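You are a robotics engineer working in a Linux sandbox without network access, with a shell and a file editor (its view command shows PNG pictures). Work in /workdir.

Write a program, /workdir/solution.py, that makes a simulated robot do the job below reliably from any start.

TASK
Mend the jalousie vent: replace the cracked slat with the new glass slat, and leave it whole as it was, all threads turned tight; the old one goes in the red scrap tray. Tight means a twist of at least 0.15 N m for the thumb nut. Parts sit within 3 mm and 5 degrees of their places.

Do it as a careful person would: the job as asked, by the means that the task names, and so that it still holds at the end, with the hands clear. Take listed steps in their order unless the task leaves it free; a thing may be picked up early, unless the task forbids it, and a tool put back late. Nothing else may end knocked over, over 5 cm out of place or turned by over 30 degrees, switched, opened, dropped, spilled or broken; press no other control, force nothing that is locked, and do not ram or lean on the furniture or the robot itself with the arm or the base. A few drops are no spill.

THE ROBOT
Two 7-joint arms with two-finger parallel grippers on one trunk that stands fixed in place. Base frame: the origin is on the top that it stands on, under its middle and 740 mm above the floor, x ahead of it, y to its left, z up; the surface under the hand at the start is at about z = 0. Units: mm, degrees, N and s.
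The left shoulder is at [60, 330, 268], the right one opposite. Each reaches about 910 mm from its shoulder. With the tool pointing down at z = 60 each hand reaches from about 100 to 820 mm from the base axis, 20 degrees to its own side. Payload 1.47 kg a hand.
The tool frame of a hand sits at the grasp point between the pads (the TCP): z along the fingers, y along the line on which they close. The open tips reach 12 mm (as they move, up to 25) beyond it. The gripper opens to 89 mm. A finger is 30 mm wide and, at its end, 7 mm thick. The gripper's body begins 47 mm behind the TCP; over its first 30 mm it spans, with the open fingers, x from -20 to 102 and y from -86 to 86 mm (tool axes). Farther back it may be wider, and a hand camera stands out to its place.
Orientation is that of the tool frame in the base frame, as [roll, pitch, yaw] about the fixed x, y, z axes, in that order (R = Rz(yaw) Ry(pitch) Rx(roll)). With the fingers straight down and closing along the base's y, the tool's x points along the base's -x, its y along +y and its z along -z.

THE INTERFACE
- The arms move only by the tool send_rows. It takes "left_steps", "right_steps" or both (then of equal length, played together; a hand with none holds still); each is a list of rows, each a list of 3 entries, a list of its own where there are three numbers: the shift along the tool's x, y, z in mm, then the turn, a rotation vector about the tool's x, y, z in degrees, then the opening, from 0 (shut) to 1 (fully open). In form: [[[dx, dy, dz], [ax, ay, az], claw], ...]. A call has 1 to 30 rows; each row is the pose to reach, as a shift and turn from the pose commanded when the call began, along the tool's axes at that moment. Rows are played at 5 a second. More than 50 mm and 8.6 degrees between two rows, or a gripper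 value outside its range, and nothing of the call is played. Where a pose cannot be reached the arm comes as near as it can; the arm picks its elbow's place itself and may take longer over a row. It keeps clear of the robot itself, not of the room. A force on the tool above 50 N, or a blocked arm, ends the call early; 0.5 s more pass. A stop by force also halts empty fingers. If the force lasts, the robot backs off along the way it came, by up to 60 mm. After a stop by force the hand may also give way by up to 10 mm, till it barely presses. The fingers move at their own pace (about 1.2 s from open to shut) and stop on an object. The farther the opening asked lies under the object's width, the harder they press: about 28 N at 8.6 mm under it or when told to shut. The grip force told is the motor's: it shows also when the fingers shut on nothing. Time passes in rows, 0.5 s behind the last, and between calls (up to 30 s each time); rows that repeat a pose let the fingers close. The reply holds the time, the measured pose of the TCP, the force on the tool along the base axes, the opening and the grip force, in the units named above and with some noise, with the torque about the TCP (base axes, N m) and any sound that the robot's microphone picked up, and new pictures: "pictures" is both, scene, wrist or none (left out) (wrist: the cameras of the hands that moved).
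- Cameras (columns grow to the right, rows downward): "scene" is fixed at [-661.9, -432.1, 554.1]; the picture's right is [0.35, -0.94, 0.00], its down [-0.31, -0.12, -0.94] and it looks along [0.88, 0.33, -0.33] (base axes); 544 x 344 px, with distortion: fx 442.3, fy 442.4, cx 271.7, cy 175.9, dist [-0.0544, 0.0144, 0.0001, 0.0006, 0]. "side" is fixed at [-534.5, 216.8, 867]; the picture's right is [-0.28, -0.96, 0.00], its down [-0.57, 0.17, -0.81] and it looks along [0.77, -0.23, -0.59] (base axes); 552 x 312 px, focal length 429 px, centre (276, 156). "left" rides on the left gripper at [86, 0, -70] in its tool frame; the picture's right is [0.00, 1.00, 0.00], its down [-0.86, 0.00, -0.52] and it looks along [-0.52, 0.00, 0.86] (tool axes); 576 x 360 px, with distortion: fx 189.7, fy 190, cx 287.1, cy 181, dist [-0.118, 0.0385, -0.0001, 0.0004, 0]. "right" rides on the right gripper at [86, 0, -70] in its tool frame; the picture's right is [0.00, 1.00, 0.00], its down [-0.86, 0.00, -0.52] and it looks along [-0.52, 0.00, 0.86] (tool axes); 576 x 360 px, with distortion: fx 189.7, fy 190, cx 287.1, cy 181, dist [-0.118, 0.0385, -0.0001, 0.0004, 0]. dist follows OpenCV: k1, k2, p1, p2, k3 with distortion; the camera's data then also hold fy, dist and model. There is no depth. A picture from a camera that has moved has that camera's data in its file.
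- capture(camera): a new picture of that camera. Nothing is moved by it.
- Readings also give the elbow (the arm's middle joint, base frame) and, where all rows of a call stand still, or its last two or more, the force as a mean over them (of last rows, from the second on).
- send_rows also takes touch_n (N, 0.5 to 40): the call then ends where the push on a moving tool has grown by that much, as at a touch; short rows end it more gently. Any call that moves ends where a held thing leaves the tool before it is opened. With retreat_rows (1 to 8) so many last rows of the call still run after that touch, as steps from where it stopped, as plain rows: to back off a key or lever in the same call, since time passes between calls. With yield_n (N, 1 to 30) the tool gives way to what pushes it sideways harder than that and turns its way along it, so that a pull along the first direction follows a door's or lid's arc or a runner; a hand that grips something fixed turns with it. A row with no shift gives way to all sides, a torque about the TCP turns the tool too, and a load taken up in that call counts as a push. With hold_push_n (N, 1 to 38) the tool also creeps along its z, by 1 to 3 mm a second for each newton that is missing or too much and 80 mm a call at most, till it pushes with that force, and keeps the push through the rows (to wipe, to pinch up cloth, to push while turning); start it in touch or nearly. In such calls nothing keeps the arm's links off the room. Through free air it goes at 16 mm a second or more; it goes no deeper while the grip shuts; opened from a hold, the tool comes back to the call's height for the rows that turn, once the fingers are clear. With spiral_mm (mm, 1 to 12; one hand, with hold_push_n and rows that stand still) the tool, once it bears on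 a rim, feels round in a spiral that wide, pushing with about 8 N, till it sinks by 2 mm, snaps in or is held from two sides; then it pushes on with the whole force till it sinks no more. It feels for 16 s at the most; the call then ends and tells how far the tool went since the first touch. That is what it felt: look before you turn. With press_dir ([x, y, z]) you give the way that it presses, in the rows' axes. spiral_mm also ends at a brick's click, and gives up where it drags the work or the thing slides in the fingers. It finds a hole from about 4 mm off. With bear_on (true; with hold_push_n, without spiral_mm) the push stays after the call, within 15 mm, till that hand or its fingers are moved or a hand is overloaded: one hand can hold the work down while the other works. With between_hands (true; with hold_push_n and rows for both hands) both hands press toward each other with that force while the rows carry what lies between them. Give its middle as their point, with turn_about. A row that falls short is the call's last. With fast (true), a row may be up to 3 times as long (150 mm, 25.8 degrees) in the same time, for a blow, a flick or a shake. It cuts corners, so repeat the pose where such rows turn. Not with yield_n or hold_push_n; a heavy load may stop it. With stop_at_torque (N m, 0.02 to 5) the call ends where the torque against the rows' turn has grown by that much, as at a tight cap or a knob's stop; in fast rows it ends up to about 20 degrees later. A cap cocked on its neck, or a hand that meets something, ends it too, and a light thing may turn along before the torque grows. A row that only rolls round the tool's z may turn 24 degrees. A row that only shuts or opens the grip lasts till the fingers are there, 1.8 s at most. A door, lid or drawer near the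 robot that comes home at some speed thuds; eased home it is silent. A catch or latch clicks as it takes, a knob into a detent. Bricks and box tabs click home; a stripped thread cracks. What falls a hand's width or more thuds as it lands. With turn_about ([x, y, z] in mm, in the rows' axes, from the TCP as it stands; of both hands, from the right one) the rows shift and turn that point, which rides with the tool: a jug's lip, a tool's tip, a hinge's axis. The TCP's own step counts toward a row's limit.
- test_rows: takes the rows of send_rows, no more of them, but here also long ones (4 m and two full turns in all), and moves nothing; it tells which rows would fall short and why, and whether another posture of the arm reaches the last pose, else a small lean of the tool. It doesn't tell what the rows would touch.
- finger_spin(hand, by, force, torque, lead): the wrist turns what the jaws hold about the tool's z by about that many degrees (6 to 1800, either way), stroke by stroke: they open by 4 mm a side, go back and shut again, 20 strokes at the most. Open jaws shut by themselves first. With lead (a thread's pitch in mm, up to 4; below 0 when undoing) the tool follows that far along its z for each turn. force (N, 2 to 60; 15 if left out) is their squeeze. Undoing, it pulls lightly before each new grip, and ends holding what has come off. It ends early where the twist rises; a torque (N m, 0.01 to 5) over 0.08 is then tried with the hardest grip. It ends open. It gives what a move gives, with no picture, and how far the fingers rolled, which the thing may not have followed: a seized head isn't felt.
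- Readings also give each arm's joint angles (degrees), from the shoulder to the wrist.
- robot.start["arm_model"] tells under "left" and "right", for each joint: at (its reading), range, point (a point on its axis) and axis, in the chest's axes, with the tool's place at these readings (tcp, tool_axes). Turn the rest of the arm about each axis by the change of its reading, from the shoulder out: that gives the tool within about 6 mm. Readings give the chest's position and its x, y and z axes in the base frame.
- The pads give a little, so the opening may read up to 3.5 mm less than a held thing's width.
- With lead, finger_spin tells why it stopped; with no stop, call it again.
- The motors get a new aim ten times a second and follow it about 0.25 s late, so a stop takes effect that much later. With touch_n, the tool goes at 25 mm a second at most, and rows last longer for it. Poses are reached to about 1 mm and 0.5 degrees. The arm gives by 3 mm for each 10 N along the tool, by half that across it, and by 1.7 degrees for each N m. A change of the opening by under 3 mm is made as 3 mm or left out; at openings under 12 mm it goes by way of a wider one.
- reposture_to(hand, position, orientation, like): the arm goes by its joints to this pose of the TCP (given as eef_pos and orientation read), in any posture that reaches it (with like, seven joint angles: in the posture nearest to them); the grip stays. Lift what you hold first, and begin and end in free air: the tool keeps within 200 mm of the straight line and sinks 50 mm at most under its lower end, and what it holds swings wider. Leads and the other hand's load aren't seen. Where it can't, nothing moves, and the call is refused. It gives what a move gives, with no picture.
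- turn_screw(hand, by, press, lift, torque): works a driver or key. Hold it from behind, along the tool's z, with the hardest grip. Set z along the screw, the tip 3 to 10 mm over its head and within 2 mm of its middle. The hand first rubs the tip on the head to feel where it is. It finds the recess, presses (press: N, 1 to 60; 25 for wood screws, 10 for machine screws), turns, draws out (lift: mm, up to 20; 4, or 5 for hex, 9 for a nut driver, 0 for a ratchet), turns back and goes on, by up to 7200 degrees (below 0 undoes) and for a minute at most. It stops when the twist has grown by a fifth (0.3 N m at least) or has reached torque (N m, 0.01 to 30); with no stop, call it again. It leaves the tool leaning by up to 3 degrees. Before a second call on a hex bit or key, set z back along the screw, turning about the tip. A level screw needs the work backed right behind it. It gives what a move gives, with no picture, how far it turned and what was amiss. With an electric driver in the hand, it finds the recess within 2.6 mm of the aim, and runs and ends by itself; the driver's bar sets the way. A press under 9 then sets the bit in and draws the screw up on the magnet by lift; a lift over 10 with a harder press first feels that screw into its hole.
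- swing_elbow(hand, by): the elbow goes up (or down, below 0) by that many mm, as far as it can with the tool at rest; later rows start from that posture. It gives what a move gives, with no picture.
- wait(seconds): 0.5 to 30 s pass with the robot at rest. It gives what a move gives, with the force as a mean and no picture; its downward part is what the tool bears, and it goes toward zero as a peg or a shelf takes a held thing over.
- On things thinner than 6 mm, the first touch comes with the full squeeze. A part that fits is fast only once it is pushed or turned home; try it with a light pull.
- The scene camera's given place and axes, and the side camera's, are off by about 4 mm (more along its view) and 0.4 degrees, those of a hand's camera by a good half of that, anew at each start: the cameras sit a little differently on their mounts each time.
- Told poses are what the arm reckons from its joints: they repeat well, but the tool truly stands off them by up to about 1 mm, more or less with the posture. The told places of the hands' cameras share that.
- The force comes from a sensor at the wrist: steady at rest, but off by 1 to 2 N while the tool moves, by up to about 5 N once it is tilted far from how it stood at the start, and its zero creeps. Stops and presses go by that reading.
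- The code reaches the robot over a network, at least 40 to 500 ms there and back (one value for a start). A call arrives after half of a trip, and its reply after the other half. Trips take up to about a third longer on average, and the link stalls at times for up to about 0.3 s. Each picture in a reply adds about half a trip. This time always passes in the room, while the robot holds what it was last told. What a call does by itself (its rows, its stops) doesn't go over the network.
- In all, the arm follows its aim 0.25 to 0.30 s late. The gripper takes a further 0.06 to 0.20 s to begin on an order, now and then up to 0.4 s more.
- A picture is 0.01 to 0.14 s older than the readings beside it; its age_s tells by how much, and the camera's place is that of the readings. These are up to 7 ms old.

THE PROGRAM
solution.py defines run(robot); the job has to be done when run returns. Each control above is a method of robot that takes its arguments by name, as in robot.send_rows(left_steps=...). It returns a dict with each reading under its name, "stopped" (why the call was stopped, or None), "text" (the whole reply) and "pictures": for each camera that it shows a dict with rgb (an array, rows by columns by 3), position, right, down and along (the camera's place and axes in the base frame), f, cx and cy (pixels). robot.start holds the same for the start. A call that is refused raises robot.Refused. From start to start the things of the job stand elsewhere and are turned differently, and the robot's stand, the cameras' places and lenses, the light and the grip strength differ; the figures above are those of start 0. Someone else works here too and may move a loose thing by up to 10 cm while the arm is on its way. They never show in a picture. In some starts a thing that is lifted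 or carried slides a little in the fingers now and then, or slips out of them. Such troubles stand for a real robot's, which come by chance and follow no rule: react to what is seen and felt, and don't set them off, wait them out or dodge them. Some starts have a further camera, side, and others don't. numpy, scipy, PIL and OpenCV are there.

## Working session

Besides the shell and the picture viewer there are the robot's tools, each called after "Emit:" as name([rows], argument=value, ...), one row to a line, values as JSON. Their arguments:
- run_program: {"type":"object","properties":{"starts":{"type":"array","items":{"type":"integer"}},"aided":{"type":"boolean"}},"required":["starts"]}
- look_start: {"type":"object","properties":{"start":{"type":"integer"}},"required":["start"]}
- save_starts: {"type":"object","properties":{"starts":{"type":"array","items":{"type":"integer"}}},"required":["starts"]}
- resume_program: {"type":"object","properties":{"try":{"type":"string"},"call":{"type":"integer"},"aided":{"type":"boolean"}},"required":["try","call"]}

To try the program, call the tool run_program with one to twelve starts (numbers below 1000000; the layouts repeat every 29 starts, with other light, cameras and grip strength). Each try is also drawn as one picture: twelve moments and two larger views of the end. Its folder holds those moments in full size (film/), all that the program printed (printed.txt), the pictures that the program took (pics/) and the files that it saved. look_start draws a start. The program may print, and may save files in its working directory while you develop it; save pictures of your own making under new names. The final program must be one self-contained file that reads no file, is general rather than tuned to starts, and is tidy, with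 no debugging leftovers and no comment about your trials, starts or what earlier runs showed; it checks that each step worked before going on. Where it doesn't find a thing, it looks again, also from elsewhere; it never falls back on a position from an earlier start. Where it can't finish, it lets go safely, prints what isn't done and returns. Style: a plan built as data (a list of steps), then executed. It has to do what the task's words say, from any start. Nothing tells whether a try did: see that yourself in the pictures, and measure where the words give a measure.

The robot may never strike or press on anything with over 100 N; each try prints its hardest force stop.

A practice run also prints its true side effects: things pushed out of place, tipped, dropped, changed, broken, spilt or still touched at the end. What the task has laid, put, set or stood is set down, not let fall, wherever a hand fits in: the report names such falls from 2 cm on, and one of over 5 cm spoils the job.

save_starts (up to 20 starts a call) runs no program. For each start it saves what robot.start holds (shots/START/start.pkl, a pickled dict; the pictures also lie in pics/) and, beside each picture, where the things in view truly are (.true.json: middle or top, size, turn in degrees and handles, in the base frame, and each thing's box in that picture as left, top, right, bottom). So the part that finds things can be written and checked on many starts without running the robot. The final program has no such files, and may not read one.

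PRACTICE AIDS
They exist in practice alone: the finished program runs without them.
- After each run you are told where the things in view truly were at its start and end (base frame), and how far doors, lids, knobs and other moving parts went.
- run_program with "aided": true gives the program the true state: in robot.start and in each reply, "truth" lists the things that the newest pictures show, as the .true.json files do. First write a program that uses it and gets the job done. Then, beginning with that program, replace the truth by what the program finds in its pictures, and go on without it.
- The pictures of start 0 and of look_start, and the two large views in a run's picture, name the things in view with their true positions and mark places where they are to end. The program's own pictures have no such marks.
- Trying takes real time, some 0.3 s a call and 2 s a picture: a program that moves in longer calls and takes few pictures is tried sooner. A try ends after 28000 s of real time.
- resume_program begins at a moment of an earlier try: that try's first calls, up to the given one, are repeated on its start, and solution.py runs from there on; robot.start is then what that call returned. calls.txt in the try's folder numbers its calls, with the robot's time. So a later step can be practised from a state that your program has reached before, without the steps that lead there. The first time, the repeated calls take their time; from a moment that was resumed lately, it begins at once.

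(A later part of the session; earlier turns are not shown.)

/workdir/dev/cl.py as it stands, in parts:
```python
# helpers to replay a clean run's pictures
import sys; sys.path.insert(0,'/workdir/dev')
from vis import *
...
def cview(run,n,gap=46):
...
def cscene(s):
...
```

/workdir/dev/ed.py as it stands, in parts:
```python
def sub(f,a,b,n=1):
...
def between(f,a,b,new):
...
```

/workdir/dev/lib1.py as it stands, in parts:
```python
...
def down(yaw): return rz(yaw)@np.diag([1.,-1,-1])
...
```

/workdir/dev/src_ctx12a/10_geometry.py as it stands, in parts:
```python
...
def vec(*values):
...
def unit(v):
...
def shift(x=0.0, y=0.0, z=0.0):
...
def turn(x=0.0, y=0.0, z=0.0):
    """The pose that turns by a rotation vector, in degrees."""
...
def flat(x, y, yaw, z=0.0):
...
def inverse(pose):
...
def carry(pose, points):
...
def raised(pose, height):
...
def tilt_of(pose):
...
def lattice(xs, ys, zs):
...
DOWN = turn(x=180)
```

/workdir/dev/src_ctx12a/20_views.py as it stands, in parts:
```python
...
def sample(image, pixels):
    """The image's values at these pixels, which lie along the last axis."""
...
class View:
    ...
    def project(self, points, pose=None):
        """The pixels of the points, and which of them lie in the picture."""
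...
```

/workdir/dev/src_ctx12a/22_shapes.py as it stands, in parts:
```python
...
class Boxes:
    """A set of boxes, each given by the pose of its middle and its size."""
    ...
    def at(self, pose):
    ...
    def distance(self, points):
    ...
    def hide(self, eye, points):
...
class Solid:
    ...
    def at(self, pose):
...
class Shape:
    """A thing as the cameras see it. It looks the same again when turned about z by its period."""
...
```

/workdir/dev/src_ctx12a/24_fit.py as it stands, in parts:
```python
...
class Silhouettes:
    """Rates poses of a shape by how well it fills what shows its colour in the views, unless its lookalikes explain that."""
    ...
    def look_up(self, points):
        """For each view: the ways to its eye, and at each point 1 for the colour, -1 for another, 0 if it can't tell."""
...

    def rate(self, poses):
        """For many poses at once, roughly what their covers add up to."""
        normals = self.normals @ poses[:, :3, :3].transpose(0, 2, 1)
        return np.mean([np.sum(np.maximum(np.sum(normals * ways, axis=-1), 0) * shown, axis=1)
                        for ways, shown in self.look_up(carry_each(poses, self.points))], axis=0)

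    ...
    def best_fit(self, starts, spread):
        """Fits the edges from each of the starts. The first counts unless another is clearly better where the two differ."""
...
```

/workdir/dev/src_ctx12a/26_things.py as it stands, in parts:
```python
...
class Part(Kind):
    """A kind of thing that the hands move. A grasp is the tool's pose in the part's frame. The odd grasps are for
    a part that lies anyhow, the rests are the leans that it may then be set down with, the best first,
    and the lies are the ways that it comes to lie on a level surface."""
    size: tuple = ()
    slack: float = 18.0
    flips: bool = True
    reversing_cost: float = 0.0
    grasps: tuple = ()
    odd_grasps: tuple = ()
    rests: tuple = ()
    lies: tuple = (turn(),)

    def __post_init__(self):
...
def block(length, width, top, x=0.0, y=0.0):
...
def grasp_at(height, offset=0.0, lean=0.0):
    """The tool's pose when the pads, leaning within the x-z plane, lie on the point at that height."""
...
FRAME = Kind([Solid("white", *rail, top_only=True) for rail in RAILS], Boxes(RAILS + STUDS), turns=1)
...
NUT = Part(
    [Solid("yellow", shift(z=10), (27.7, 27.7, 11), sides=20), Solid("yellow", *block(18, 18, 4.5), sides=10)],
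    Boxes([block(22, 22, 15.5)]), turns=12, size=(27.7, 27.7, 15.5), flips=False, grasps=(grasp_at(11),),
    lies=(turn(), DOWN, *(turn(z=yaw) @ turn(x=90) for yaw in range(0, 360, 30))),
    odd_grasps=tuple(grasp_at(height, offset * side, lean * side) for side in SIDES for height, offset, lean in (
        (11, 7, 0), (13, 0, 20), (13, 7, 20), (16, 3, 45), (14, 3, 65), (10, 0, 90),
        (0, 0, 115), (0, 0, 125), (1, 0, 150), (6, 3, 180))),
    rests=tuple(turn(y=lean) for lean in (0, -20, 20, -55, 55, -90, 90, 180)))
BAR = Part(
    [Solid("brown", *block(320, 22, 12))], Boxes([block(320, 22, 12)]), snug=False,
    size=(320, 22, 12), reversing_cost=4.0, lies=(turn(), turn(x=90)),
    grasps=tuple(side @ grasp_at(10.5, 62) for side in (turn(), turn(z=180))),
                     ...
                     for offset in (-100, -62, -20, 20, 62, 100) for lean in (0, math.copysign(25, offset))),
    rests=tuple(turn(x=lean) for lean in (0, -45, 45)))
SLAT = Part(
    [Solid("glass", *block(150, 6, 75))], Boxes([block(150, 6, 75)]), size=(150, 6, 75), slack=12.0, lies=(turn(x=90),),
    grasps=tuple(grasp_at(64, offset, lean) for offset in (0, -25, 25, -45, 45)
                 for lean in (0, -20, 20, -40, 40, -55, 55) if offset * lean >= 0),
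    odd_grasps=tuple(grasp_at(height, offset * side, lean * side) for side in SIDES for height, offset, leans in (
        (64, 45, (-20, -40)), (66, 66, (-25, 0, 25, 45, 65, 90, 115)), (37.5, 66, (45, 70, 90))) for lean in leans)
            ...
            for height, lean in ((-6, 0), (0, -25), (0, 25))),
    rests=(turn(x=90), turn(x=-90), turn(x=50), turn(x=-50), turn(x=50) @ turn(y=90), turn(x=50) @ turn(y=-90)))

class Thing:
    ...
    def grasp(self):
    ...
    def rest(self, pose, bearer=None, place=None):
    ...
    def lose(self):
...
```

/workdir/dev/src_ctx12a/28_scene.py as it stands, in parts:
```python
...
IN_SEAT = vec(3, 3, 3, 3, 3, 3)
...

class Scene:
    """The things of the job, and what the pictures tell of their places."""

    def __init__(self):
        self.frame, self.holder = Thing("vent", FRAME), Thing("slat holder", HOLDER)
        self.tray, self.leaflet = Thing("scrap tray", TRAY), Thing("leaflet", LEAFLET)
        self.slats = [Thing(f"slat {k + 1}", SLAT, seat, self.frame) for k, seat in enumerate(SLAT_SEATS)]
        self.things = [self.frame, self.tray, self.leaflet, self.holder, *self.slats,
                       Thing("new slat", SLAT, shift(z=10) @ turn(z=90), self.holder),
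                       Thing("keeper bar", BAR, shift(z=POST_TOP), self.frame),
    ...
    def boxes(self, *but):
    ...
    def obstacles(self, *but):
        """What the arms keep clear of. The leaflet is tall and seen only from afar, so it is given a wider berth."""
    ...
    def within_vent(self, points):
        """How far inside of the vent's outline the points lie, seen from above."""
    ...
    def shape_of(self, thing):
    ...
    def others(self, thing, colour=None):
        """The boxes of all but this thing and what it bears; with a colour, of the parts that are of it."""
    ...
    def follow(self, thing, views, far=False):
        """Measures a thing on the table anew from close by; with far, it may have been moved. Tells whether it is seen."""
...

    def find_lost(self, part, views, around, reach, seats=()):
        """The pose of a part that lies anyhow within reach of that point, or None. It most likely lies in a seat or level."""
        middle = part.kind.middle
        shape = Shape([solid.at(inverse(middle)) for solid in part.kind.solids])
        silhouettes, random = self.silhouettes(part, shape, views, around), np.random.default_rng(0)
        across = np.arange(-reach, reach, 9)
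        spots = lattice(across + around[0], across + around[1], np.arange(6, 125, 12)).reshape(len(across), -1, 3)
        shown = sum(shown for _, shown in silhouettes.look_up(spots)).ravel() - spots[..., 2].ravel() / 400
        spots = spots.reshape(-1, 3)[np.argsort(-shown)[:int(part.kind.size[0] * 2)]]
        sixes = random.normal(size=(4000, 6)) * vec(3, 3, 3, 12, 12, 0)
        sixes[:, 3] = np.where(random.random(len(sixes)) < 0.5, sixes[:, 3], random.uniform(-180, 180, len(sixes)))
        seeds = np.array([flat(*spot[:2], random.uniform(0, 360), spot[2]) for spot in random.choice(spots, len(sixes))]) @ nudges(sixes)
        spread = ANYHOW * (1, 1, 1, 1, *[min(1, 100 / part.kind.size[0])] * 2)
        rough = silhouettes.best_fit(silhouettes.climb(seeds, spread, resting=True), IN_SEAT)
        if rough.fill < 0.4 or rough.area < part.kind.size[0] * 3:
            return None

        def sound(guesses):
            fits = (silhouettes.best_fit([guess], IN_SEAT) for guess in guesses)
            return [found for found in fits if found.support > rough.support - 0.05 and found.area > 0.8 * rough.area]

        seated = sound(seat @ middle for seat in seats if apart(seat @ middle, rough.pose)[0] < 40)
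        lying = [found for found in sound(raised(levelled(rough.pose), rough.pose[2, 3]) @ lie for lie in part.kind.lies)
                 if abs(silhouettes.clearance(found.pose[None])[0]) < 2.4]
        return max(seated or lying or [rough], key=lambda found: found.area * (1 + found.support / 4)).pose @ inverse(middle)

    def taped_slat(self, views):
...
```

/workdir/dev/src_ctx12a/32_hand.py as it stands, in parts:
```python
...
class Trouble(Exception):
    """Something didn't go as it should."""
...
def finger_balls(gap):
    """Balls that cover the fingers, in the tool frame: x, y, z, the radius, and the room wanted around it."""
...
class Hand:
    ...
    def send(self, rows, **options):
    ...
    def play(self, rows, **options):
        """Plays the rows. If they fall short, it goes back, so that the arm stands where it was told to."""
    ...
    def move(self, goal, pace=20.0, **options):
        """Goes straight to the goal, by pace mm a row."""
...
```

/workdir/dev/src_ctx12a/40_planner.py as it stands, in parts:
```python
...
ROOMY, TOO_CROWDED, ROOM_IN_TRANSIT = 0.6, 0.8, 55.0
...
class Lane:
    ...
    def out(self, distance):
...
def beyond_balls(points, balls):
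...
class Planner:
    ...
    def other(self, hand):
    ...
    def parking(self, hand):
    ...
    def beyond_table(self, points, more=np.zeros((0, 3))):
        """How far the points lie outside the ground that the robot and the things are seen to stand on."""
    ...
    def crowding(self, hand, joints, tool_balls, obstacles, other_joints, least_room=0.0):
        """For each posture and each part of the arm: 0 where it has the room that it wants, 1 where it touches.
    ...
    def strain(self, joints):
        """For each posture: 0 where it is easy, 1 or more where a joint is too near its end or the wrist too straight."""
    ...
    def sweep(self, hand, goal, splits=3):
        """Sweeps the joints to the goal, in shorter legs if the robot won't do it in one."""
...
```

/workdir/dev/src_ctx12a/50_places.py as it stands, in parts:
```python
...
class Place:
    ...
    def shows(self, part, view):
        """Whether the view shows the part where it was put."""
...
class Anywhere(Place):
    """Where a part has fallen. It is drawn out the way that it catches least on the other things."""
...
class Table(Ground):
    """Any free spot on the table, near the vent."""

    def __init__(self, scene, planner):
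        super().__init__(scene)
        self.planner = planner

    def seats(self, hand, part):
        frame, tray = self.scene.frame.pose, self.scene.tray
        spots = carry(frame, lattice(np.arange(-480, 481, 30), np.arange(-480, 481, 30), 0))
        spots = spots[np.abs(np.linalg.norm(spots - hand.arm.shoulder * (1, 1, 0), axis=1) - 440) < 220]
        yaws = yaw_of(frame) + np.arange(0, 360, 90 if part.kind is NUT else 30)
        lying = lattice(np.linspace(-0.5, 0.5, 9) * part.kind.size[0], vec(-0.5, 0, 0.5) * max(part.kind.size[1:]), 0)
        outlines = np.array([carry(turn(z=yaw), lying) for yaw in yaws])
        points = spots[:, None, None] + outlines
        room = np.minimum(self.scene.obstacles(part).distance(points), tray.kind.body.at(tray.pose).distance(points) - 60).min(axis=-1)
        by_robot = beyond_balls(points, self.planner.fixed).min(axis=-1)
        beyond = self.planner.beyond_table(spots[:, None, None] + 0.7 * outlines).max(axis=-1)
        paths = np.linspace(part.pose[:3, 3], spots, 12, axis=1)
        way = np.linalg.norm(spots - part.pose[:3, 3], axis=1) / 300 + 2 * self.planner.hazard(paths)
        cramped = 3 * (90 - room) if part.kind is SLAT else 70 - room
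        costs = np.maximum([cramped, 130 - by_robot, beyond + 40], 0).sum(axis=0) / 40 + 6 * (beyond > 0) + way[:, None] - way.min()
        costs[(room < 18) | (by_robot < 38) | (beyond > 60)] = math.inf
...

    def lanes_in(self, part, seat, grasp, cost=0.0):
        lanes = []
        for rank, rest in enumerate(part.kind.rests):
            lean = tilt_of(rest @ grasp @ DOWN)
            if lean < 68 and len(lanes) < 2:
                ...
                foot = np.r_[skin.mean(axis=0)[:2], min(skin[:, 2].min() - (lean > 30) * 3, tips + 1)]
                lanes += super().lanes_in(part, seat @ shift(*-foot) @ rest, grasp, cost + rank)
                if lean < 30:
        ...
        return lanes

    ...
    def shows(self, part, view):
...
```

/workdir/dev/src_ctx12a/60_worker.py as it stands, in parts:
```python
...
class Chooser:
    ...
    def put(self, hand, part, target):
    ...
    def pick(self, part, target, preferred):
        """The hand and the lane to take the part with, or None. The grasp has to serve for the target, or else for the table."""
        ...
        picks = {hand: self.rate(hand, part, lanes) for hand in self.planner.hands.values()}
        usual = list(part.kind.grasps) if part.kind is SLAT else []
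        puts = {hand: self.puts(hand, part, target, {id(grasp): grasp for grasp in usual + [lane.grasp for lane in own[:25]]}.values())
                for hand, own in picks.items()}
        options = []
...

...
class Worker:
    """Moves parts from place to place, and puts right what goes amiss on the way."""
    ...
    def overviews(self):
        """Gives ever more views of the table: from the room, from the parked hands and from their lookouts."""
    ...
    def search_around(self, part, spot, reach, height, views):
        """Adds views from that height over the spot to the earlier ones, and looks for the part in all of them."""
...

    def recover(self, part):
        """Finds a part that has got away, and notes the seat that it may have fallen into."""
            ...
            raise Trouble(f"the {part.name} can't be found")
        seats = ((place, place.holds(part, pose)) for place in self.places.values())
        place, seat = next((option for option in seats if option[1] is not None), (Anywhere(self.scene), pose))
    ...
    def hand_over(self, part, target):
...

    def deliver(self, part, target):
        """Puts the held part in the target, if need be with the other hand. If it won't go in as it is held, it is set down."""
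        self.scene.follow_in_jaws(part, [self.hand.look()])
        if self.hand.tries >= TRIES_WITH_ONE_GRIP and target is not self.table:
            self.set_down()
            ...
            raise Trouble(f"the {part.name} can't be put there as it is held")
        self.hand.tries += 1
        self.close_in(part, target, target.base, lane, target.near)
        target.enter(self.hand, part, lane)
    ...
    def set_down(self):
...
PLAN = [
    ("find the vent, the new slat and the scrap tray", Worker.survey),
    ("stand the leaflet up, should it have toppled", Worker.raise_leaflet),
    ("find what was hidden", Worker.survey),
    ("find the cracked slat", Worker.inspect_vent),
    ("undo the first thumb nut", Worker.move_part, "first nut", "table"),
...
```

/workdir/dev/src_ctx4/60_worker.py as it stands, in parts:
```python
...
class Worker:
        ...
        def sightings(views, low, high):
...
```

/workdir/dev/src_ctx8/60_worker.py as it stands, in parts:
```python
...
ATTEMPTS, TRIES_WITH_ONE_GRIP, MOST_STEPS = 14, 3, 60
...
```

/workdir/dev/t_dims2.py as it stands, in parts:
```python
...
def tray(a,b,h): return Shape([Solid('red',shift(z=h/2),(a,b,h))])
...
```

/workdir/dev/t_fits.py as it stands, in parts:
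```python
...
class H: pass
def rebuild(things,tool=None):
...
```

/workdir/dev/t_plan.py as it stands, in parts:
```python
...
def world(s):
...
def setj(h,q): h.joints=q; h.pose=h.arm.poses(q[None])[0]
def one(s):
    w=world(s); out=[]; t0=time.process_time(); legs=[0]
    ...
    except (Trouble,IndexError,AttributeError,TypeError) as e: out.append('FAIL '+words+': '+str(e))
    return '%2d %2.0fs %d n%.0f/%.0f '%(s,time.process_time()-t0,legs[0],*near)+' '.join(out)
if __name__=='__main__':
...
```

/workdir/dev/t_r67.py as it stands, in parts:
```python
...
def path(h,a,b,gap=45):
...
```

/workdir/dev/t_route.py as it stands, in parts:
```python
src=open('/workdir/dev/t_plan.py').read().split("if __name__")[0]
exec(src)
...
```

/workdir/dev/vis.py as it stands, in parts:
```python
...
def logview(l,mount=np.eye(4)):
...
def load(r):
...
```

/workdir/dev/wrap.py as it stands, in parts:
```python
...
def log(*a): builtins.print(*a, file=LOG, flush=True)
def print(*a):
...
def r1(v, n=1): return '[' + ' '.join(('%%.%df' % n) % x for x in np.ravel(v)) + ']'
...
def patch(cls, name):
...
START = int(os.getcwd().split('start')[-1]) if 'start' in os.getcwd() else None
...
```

```bash
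cd /workdir; cat > /tmp/e1.py <<'P'
import sys; sys.path.insert(0,'/workdir/dev')
from ed import *
# rests with costs, least area of a sighting
sub('26_things.py','''    a part that lies anyhow, the rests are the leans that it may then be set down with, the best first,
    and the lies are the ways that it comes to lie on a level surface."""
    size: tuple = ()
''','''    a part that lies anyhow, the rests are the leans that it may then be set down with, each with its cost,
    and the lies are the ways that it comes to lie on a level surface. A glimpse is the least area that it is known by."""
    size: tuple = ()
    glimpse: float = 450.0
''')
sub('26_things.py','''    Boxes([block(22, 22, 15.5)]), turns=12, size=(27.7, 27.7, 15.5), flips=False, grasps=(grasp_at(11),),''',
'''    Boxes([block(22, 22, 15.5)]), turns=12, size=(27.7, 27.7, 15.5), glimpse=40.0, flips=False, grasps=(grasp_at(11),),''')
sub('26_things.py','''    rests=tuple(turn(y=lean) for lean in (0, -20, 20, -55, 55, -90, 90, 180)))''',
'''    rests=tuple((turn(y=lean), cost) for lean, cost in ((0, 0), (-20, 1), (20, 1), (-55, 3), (55, 3), (-90, 12), (90, 12), (180, 32))))''')
sub('26_things.py','size=(320, 22, 12), reversing_cost','size=(320, 22, 12), glimpse=960.0, reversing_cost')
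sub('26_things.py','rests=tuple(turn(x=lean) for lean in (0, -45, 45)))','rests=((turn(), 0), (turn(x=-45), 1), (turn(x=45), 2)))')
sub('26_things.py','''    rests=(turn(x=90), turn(x=-90), turn(x=50), turn(x=-50), turn(x=50) @ turn(y=90), turn(x=50) @ turn(y=-90)))''',
'''    rests=tuple((turn(x=lean) @ turn(y=spin), cost)
                for cost, (lean, spin) in enumerate(((90, 0), (-90, 0), (50, 0), (-50, 0), (50, 90), (50, -90)))))''')
sub('50_places.py','for rank, rest in enumerate(part.kind.rests):','for rest, more in part.kind.rests:')
sub('50_places.py','@ rest, grasp, cost + rank)','@ rest, grasp, cost + more)')
sub('60_worker.py','''        usual = list(part.kind.grasps) if part.kind is SLAT else []
        puts = {hand: self.puts(hand, part, target, {id(grasp): grasp for grasp in usual + [lane.grasp for lane in own[:25]]}.values())
''','''        usual, few = list(part.kind.grasps) if part.kind is SLAT else [], 1 + 12 * part.kind.turns
        puts = {hand: self.puts(hand, part, target, {id(grasp): grasp for grasp in usual + [lane.grasp for lane in own[:few]]}.values())
''')
# one attempt less for each regrasp
between('60_worker.py','        if self.hand.tries >= TRIES_WITH_ONE_GRIP and target is not self.table:','        self.hand.tries += 1\n        self.close_in','''        lane = (self.hand.tries < TRIES_WITH_ONE_GRIP or target is self.table) and self.lane_into(part, target)
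        if not lane:
            self.hand.tries = TRIES_WITH_ONE_GRIP
            if target is not self.table:
                self.set_down()
            raise Trouble(f"the {part.name} can't be put there as it was held")
''')
sub('60_worker.py','''    def deliver(self, part, target):
        """Puts the held part in the target, if need be with the other hand. If it won't go in as it is held, it is set down."""
''','''    def lane_into(self, part, target):
        """The lane by which the held part goes into the target, or None. For that a slat may have to change hands."""
        for _ in range(3):
            lane = self.choose.put(self.hand, part, target)
            if lane or part.kind is not SLAT:
                return lane
            self.hand_over(part, target)
        return None

    def deliver(self, part, target):
        """Puts the held part in the target. If it won't go in as it is held, it is set down."""
''')
# leads
between('60_worker.py','    def recover(self, part):','        seats = ((place, place.holds','''    def leads(self, part):
        """Where a part that has got away may lie: under where it was last seen, or else wherever its colour shows."""
        yield (part.last_seen @ part.kind.middle)[:3, 3] * (1, 1, 0.3)
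        *_, views = self.overviews()
        yield from self.scene.sightings(part, views)

    def recover(self, part):
        """Finds a part that has got away, and notes the seat that it may have fallen into."""
        if part.pose is not None:
            part.lose()
        for spot in self.leads(part):
            views = []
            pose = self.search_around(part, spot, 200, 200, views)
            if pose is not None:
                pose = self.search_around(part, (pose @ part.kind.middle)[:3, 3], 80, 100 + part.kind.size[0] / 4, views)
            if pose is not None:
                break
        else:
            raise Trouble(f"the {part.name} can't be found")
''')
sub('24_fit.py','''    def rate(self, poses):
        """For many''','''    def likely_spots(self, reach):
        """The points within reach, those first at which most views show the colour, and how many more do so than don't."""
        across = np.arange(-reach, reach, 9)
        spots = lattice(across + self.around[0], across + self.around[1], np.arange(6, 125, 12)).reshape(len(across), -1, 3)
        shown = sum(shown for _, shown in self.look_up(spots)).ravel() - spots[..., 2].ravel() / 400
        order = np.argsort(-shown)
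        return spots.reshape(-1, 3)[order], shown[order]

    def rate(self, poses):
        """For many''')
between('28_scene.py','    def find_lost(self','        sixes = random.normal','''    def sightings(self, part, views):
        """A few spots, anywhere on the table and well apart, where the views show the part's colour and nothing explains it."""
        spots, shown = self.silhouettes(part, self.shape_of(part), views, vec(500, 0, 0)).likely_spots(680)
        spots, leads = spots[shown > 0.5], []
        while len(spots) and len(leads) < 3:
            leads.append(spots[0])
            spots = spots[np.linalg.norm(spots - spots[0], axis=1) > 120]
        return leads

    def find_lost(self, part, views, around, reach, seats):
        """The pose of a part that lies anyhow within reach of that point, or None. It most likely lies in a seat or level."""
        middle = part.kind.middle
        shape = Shape([solid.at(inverse(middle)) for solid in part.kind.solids])
        silhouettes, random = self.silhouettes(part, shape, views, around), np.random.default_rng(0)
        spots = silhouettes.likely_spots(reach)[0][:int(part.kind.size[0] * 2)]
''')
sub('28_scene.py','rough.area < part.kind.size[0] * 3:','rough.area < part.kind.glimpse:')
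sub('28_scene.py','''        return max(seated or lying or [rough], key=lambda found: found.area * (1 + found.support / 4)).pose @ inverse(middle)
''','''        pose = max(seated or lying or [rough], key=lambda found: found.area * (1 + found.support / 4)).pose
        if part.kind is NUT and abs(pose[2, 2]) > 0.8:
            upright = pose[2, 2] > 0
            if hub_shows(views, pose @ (turn() if upright else DOWN) @ middle, self.others(part)) == upright:
                pose = silhouettes.best_fit([pose @ DOWN], IN_SEAT).pose
        return pose @ inverse(middle)
''')
sub('28_scene.py','''class Scene:
''','''def hub_shows(views, face, hidden_by):
    """Whether that face of a nut is its hub, whose wall darkens it on the near side of the bore. None if no view can tell."""
    across, dips = np.arange(-18, 18.1, 0.5), []
    grid = lattice(across, across, 0).reshape(len(across), -1, 3)
    middle = np.linalg.norm(grid, axis=-1) < 5.5
    for view in views:
        eye, (pixels, seen) = view.pose[:3, 3], view.project(carry(face, grid))
        shade = np.log(sample(view.rgb, pixels).sum(axis=-1) + 24)
        bore = (ndimage.gaussian_filter(shade, 7) - ndimage.gaussian_filter(shade, 3))[middle]
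        if seen.all() and bore.max() > 0.3 and not (view.hidden_by + hidden_by).hide(eye, carry(face, 2 * grid[middle])).any():
            offsets = grid - grid[middle][bore.argmax()]
            radii = np.linalg.norm(offsets, axis=-1)
            near_side = offsets @ unit(carry(inverse(face), eye) * (1, 1, 0)) > radii / 2
            rings = [shade[near_side & (np.abs(radii - radius) < 0.5)].mean() for radius in range(6, 12)]
            dips.append(max(rings[:2]) - min(rings[2:]))
    return np.median(dips) > 0.09 if dips else None


class Scene:
''')
P
python /tmp/e1.py; ./build.sh; cat > dev/t_294.py <<'P'
exec(open('/workdir/dev/cl.py').read())
real=Silhouettes.best_fit; F=[]
Silhouettes.best_fit=lambda *a:F.append(real(*a)) or F[-1]
hs=hub_shows; H=[]
def hub_shows(*a): H.append(hs(*a)); return H[-1]
sc=cscene(294); sc.frame.local=flat(554,-100,-8); sc['second nut'].rest(flat(551,83,0)); sc['new slat'].rest(sc.slats[2].pose); sc.slats[2].rest(sc.tray.pose@flat(0,0,90,7)@turn(x=90)@inverse(SLAT.middle))
part=sc['first nut']; part.lose()
for a in (489,517,545):
    V=[cview('032_start294',a+k,89 if k in(3,8,14) else 46) for k in (0,1,2,3,5,8,11,14)]; t=time.time(); print(sc.sightings(part,V),time.time()-t)
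def tr(run,ns,around,reach=80):
    V=[cview(run,n) for n in ns]; F.clear(); H.clear(); p=sc.find_lost(part,V,vec(*around),reach,()); print(ns,p is not None and (p@NUT.middle)[:3,3],p is not None and round(tilt_of(p)),'fill%.2f a%d'%(F[0].fill,F[0].area),H)
tr('032_start294',[483,485,487],(300,-180,0),200)
tr('032_start294',[373,375,377,382,384,386],(300,-260,0),120)
tr('032_start294',[423,425,427,430,432,434],(300,-260,0),120)
sc=cscene(298); part=sc['second nut']; part.lose(); sc['first nut'].lose()
V=[cview('032_start298',n) for n in (171,173,175)]; print(sc.sightings(part,V))
P
python dev/t_294.py
```

```text
2167 solution.py
smoke ok
[array([ 549., -212.,   30.])] 1.388892650604248
[array([ 549., -212.,   18.])] 1.4901375770568848
[array([ 549., -221.,   18.])] 1.543022871017456
[483, 485, 487] [ 548.63 -215.74   14.81] 91 fill0.66 a72 []
[373, 375, 377, 382, 384, 386] [ 363.95 -239.49   10.68] 179 fill0.98 a750 []
[423, 425, 427, 430, 432, 434] [ 295.64 -212.96   10.08] 178 fill0.96 a530 []
[array([ 414., -203.,    6.]), array([432., -32., 114.])]
```

```bash
cd /workdir; cat > dev/t_298.py <<'P'
exec(open('/workdir/dev/cl.py').read())
import vis
real=Silhouettes.best_fit; F=[]
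Silhouettes.best_fit=lambda *a:F.append(real(*a)) or F[-1]
hs=vis.hub_shows; H=[]
vis.hub_shows=lambda *a: H.append(hs(*a)) or H[-1]
def tr(run,ns,around,reach=80,gap=46):
    V=[cview(run,n,gap) for n in ns]; F.clear(); H.clear(); p=sc.find_lost(part,V,vec(*around),reach,()); print(ns,p is not None and (p@NUT.middle)[:3,3],p is not None and round(tilt_of(p)),'fill%.2f a%d'%(F[0].fill,F[0].area),H)
sc=cscene(298); part=sc['second nut']; part.lose(); sc['first nut'].lose()
V=[cview('032_start298',n) for n in (171,173,175)]; s=sc.silhouettes(part,sc.shape_of(part),V,vec(414,-203,0)); sp,sh=s.likely_spots(150); print(sp[:14].tolist())
for first,second in (((414,-203),(478,-240)),):
  pass
P
python dev/t_298.py
```

```text
[[408.0, -200.0, 6.0], [408.0, -299.0, 6.0], [417.0, -290.0, 6.0], [417.0, -209.0, 6.0], [408.0, -290.0, 6.0], [408.0, -209.0, 6.0], [417.0, -299.0, 6.0], [417.0, -200.0, 6.0], [408.0, -209.0, 18.0], [408.0, -290.0, 18.0], [408.0, -299.0, 18.0], [417.0, -209.0, 18.0], [408.0, -218.0, 18.0], [408.0, -200.0, 18.0]]
```

```bash
cd /workdir; sed -i '/^V=\[cview/,$d' dev/t_298.py; cat >> dev/t_298.py <<'P'
# first nut upright near (412,-204); second near (412,-294)
sc['first nut'].rest(flat(412,-204,0))
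for ns,g in (([171,173,175,183,185,187],89),([216,218,220,224,226,228],89),([238,240,242,247,249,251],46),([289,291,293,297,299,302],46)): tr('032_start298',ns,(412,-294,0),70,g)
part=sc['first nut']; part.lose(); sc['second nut'].rest(flat(412,-294,0)); tr('032_start298',[238,240,242,247,249,251],(412,-204,0),40)
P
python dev/t_298.py; cat > dev/t_lost4.py <<'P'
import sys; sys.path.insert(0,'/workdir/dev')
from vis import *
import vis,gc
from t_fits import rebuild
hs=vis.hub_shows; H=[]
vis.hub_shows=lambda *a: H.append(hs(*a)) or H[-1]
def one(r):
    if 'nut [' not in ''.join(x for x in open(f'/workdir/runs/{r}/log.txt') if 'lost@' in x): return ''
    L=load(r); out=[]
    for i,l in enumerate(L):
        a=l.get('lost')
        if not a or a['reach']>100 or 'nut' not in a['name'] or len(out)>=4: continue
        S=L[i-a['n']+1:i+1]; views=[logview(x) for x in S]; sc,h=rebuild(a['things'],np.eye(4)); part=sc[a['name']]
        T=[t for x in S for t in x['truth'] or [] if t['name']=='thumb nut' and 'centre' in t]
        if not T: continue
        t=min(T,key=lambda t:np.linalg.norm(t['centre'][:2]-a['around'][:2])); c=vec(*t['centre'])
        if 40<t['tilt']<140: continue
        r_=[hs(views,shift(*c)@shift(z=7.75),sc.others(part))]
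        out.append('z%.0f t%d %s'%(c[2],t['tilt'],r_[0])+(' WRONG' if r_[0] is not None and r_[0]!=(t['tilt']>90) else ''))
    del L; gc.collect()
    return r[:3]+r[9:]+': '+'; '.join(out)
for r in sorted(x for x in os.listdir('/workdir/runs') if os.path.exists(f'/workdir/runs/{x}/log.pkl') and int(x[:3])>=20):
    o=one(r)
    if o: print(o,flush=True)
P
timeout 500 python dev/t_lost4.py
```

```text
[171, 173, 175, 183, 185, 187] [ 409.49 -293.48    7.74] 179 fill0.95 a576 [np.True_]
[216, 218, 220, 224, 226, 228] [ 410.61 -300.51    6.62] 177 fill0.61 a373 [np.True_]
[238, 240, 242, 247, 249, 251] [ 412.96 -300.49    8.26] 179 fill0.86 a563 [np.True_]
[289, 291, 293, 297, 299, 302] [ 412.87 -300.48    8.4 ] 179 fill0.87 a550 [np.True_]
[238, 240, 242, 247, 249, 251] [ 411.27 -208.71    9.04] 1 fill0.97 a591 [np.False_]
02015: z8 t0 False
02141: z8 t0 False
02144: z8 t0 False
02152: z106 t0 False
022131: z8 t180 True; z8 t0 False
022132: z8 t0 False
022136: z8 t0 False
022137: z54 t180 True; z54 t180 True; z54 t180 True; z8 t0 False
022141: z8 t0 False
022143: z8 t0 False
022144: z8 t0 False
024105: z8 t0 False
024133: z8 t180 None
024136: z8 t180 True; z8 t180 True; z8 t0 False
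024142: z8 t0 False
024145: 
024146: z8 t0 False
024147: z8 t0 False
024148: z106 t0 False
024149: z8 t180 True; z8 t0 False
028190: z8 t0 False
028207: z8 t180 True; z8 t0 False; z8 t0 False; z8 t180 True
029204: z8 t180 True; z8 t180 True; z8 t0 False
029212: z106 t0 False; z106 t0 False; z8 t0 False
029214: z106 t0 False
030215: z8 t180 True; z8 t0 False; z100 t0 None
031220: z8 t0 False
031224: z8 t180 True; z8 t0 False; z8 t0 False
```

```bash
cd /workdir; cat > dev/t_flip.py <<'P'
import sys; sys.argv,A=sys.argv[:1],sys.argv[1:]
exec(open('/workdir/dev/t_plan.py').read().split("def one(s)")[0])
def one(s):
    if s%29==18: return ''
    rng=np.random.default_rng(s); out=[]; t0=time.process_time()
    for lo,hi in((15,45),(45,200)):
        w=world(s); sc=w.scene; part=sc['first nut']
        for h in w.hands.values(): setj(h,w.planner.parking(h))
        while True:
            p=carry(sc.frame.pose,rng.uniform(-330,330,3)*(1,1,0))+(0,0,8)
            if lo<FRAME.body.at(sc.frame.pose).distance(p[None])[0]<hi and sc.within_vent(p)<0 and sc.boxes(part).distance(p[None])[0]>15 and beyond_balls(p[None],w.planner.fixed)[0]>25 and w.planner.beyond_table(p[None])[0]<40: break
        part.rest(flat(*p[:2],0,15.5)@DOWN,None,Anywhere(sc)); txt='(%.0f,%.0f d%.0f)'%(*p[:2],FRAME.body.at(sc.frame.pose).distance(p[None])[0])
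        for k in range(5):
            c=w.choose.pick(part,w.table,w.hand)
            if not c: txt+=' NOPICK'; break
            hand,lane=c; setj(hand,lane.joints); part.rest(hand.pose@inverse(lane.grasp),hand); hand.load=part; w.hand=hand
            put=w.choose.put(hand,part,w.table); hand.load=None
            if not put: txt+=' NOPUT'; break
            t=tilt_of(put.seat); txt+=' %s g%.0f c%.0f>t%.0f c%.0f'%(hand.name[0],tilt_of(lane.grasp@DOWN),lane.cost,t,put.cost)
            setj(hand,w.planner.parking(hand))
            if t<60: break
            part.rest(put.seat,None,Anywhere(sc))
        else: txt+=' STUCK'
        out.append(txt)
    return '%2d %2.0fs '%(s,time.process_time()-t0)+' | '.join(out)
from multiprocessing import Pool
for r in Pool(2).imap(one,[int(a) for a in A] or range(29)): print(r,flush=True)
P
timeout 570 python dev/t_flip.py
```

```text
 0 48s (519,-76 d19) r g150 c6>t90 c14 r g65 c7>t20 c2 | (79,85 d174) r g115 c8>t90 c12 r g65 c7>t20 c1
 1 47s (684,26 d23) l g180 c6>t180 c34 l g180 c6>t180 c33 l g180 c6>t180 c33 l g180 c6>t180 c33 l g180 c6>t180 c33 STUCK | (195,55 d144) r g150 c6>t90 c13 r g90 c6>t55 c3
 2 45s (231,-146 d45) l g150 c6>t90 c13 l g90 c6>t55 c3 | (269,79 d109) r g150 c6>t90 c12 r g65 c8>t0 c1
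 3 32s (458,-205 d24) r g180 c6>t180 c32 r g125 c7>t90 c12 r g65 c6>t0 c1 | (151,-295 d111) NOPICK
 4 74s (565,15 d28) r g125 c7>t90 c12 l g65 c6>t0 c0 | (387,51 d47) r g150 c6>t90 c12 r g65 c6>t0 c0
 5 47s (223,-93 d34) l g150 c6>t90 c14 l g90 c6>t55 c3 | (455,60 d72) r g150 c7>t90 c13 r g65 c6>t20 c1
 6 18s (469,-254 d15) NOPICK | (683,-254 d71) r g150 c7>t90 c22 r g90 c6>t55 c4
 7 46s (391,-141 d42) l g125 c6>t90 c12 l g65 c6>t20 c1 | (361,146 d64) r g125 c7>t90 c12 r g90 c6>t55 c3
 8 29s (46,-110 d40) l g180 c7>t180 c35 r g115 c8>t90 c12 l g65 c6>t20 c2 | (-15,-230 d138) NOPICK
 9 41s (469,-396 d44) r g150 c6>t90 c16 r g115 c6>t55 c5 | (375,19 d71) r g150 c8>t180 c33 r g125 c6>t90 c12 r g65 c7>t0 c0
10 53s (353,-111 d29) l g125 c7>t90 c12 l g90 c6>t55 c3 | (353,-178 d69) l g125 c7>t90 c12 l g65 c6>t20 c2
11 78s (523,191 d39) r g180 c6>t180 c33 l g125 c6>t90 c12 l g65 c7>t0 c1 | (498,113 d49) l g150 c7>t90 c13 l g45 c7>t0 c1
12 55s (499,-289 d38) r g150 c6>t90 c13 r g65 c6>t0 c1 | (104,-86 d95) l g150 c6>t90 c17 r g65 c6>t20 c1
13 43s (346,116 d23) r g125 c8>t90 c13 l g65 c6>t0 c0 | (811,-40 d144) l g125 c7>t90 c13 l g65 c7>t20 c2
14 56s (237,-88 d39) l g150 c6>t90 c12 l g65 c6>t0 c0 | (477,75 d58) r g150 c6>t90 c13 r g65 c6>t0 c1
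15 32s (270,76 d26) NOPICK | (346,-225 d109) l g125 c6>t90 c12 l g65 c6>t0 c0
16 54s (401,-27 d30) r g125 c6>t90 c12 l g65 c6>t20 c1 | (202,-131 d135) l g150 c6>t90 c14 l g90 c6>t55 c3
17 29s (166,-316 d36) NOPICK | (335,-444 d58) r g150 c7>t90 c15 r g65 c6>t20 c1

19 56s (345,33 d25) l g115 c7>t90 c12 l g65 c7>t20 c1 | (377,512 d139) l g125 c6>t90 c12 l g65 c7>t0 c0
20 30s (392,-237 d40) r g125 c7>t90 c12 r g65 c7>t20 c1 | (51,-422 d167) NOPICK
21 84s (654,164 d26) l g180 c7>t180 c32 l g125 c6>t90 c12 l g65 c6>t0 c0 | (453,-247 d111) r g125 c7>t90 c12 l g65 c7>t0 c0
22 31s (304,-239 d24) l g150 c8>t90 c14 l g90 c6>t55 c4 | (183,-350 d185) l g125 c6>t90 c13 l g90 c6>t55 c4
23 45s (483,-93 d32) r g125 c7>t90 c13 r g45 c6>t0 c1 | (511,-462 d151) r g125 c6>t90 c12 r g65 c9>t0 c1
```

```bash
cd /workdir; cat > /tmp/e2.py <<'P'
import sys; sys.path.insert(0,'/workdir/dev')
from ed import *
sub('50_places.py','''        cramped = 3 * (90 - room) if part.kind is SLAT else 70 - room
''','''        upside_down = part.kind is NUT and tilt_of(part.pose) > 120
        cramped = 3 * (90 - room) if part.kind is SLAT else 3 * (150 - room) if upside_down else 70 - room
''')
sub('50_places.py','''    """Any free spot on the table, near the vent."""''','''    """Any free spot on the table, near the vent. A slat, and a nut that has to be turned over, want much room round them."""''')
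P
python /tmp/e2.py; ./build.sh; timeout 570 python dev/t_flip.py 1 9 3 8 11 21 24 25 26 27 28 30 59
```

```text
2168 solution.py
smoke ok
 1 44s (684,26 d23) l g180 c6>t180 c35 l g125 c6>t90 c12 l g90 c6>t55 c3 | (195,55 d144) r g150 c6>t90 c13 r g115 c6>t55 c4
 9 40s (469,-396 d44) r g150 c6>t90 c17 r g115 c6>t55 c3 | (375,19 d71) r g150 c8>t180 c33 r g125 c7>t90 c13 r g90 c6>t55 c3
 3 28s (458,-205 d24) r g180 c6>t180 c34 r g125 c7>t90 c13 r g65 c7>t20 c1 | (151,-295 d111) NOPICK
 8 23s (46,-110 d40) l g180 c7>t180 c41 r g115 c8>t90 c17 r g90 c6>t55 c3 | (-15,-230 d138) NOPICK
11 64s (523,191 d39) r g180 c6>t180 c36 l g125 c6>t90 c12 l g65 c8>t0 c0 | (498,113 d49) l g150 c7>t90 c13 l g65 c7>t0 c0
21 75s (654,164 d26) l g180 c7>t180 c33 l g115 c7>t90 c12 r g65 c6>t0 c0 | (453,-247 d111) r g125 c7>t90 c12 l g90 c6>t55 c3
24 36s (401,-235 d22) r g150 c7>t90 c19 r g115 c7>t55 c6 | (166,-64 d120) l g150 c6>t90 c13 l g90 c7>t55 c3
25 44s (403,-129 d24) l g125 c7>t90 c12 l g90 c6>t55 c3 | (471,-271 d106) l g125 c6>t90 c12 l g90 c6>t55 c3
26 45s (441,142 d28) r g150 c6>t90 c15 r g90 c6>t55 c3 | (708,-44 d116) l g125 c6>t90 c13 l g90 c6>t55 c3
27 61s (631,-188 d35) r g125 c6>t90 c13 l g65 c6>t0 c0 | (213,3 d197) l g150 c6>t90 c13 l g65 c6>t20 c1
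28 46s (629,-263 d37) r g125 c8>t90 c13 l g65 c7>t0 c1 | (329,-194 d125) l g150 c6>t90 c13 l g90 c6>t55 c3
30 54s (677,26 d16) l g180 c6>t180 c34 l g125 c6>t90 c12 l g90 c6>t55 c3 | (508,-291 d180) r g125 c7>t90 c12 r g65 c9>t0 c1
59 40s (315,50 d25) r g150 c6>t90 c14 r g115 c6>t55 c4 | (624,-315 d185) r g125 c6>t90 c12 r g65 c8>t0 c1
```

```bash
cd /workdir; sed -i 's/(-55, 3), (55, 3)/(-55, 5), (55, 5)/' src/26_things.py; cat > dev/trial_nuts.py <<'P'
rng = np.random.default_rng((START or 0) + 5)
n = ['first nut', 'second nut'][rng.integers(2)]
def phase(): return ('travel', rng.uniform(0.1, 1.0), rng.choice([0, 45, 60]))
DROPS = {(n, 'table'): [phase()], (n, n + "'s seat"): [phase(), phase()]}
log('DROPS', DROPS)
def drop(hand, tilt):
    if tilt:
        try: hand.move(raised(hand.pose, max(150 - hand.pose[2, 3], 0))); hand.move(hand.pose @ turn(y=-tilt))
        except Trouble:
            if not hand.load: raise
    log('## FORCED DROP', hand.load.name, r1((hand.load.pose @ hand.load.kind.middle)[:3, 3]), tilt)
    keep = hand.opening; hand.opening = min(hand.gap + 4, 89); hand.send([np.zeros(6)] * 2); hand.opening = keep
    hand.play([np.zeros(6)] * 2)
@patch(Worker, 'move_part')
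def _(real, w, part, target): STATE['step'] = (part, target); return real(w, part, target)
PLAN[4:] = [('undo', Worker.move_part, n, 'table'), ('tighten', Worker.move_part, n, n + "'s seat")]
@patch(Planner, 'travel')
def _(real, pl, hand, goal):
    d = DROPS.get(STATE.get('step'))
    if d and hand.load and tilt_of(hand.load.grasp @ DOWN) < 12:
        route = pl.route(hand, goal, ROOMY)
        if route:
            d = d.pop(); u = d[1] * len(route)
            for q in route[:int(u)]: pl.sweep(hand, q)
            q = route[min(int(u), len(route) - 1)]; pl.sweep(hand, hand.joints + (q - hand.joints) * (u - int(u)))
            J = np.linspace(hand.joints, hand.arm.follow(hand.joints[None], raised(hand.pose, max(150 - hand.pose[2, 3], 0)) @ turn(y=-d[2]), 20)[0][0], 8)
            ok = pl.crowding(hand, J, finger_balls(28), pl.scene.obstacles(hand.load), pl.other(hand).joints).max() < 0.6 and pl.strain(J).max() < 1
            drop(hand, d[2] * ok)
    return real(pl, hand, goal)
P
cp dev/trial_nuts.py dev/trial.py; ./build.sh dev
```

```text
2279 solution.py
smoke ok
```

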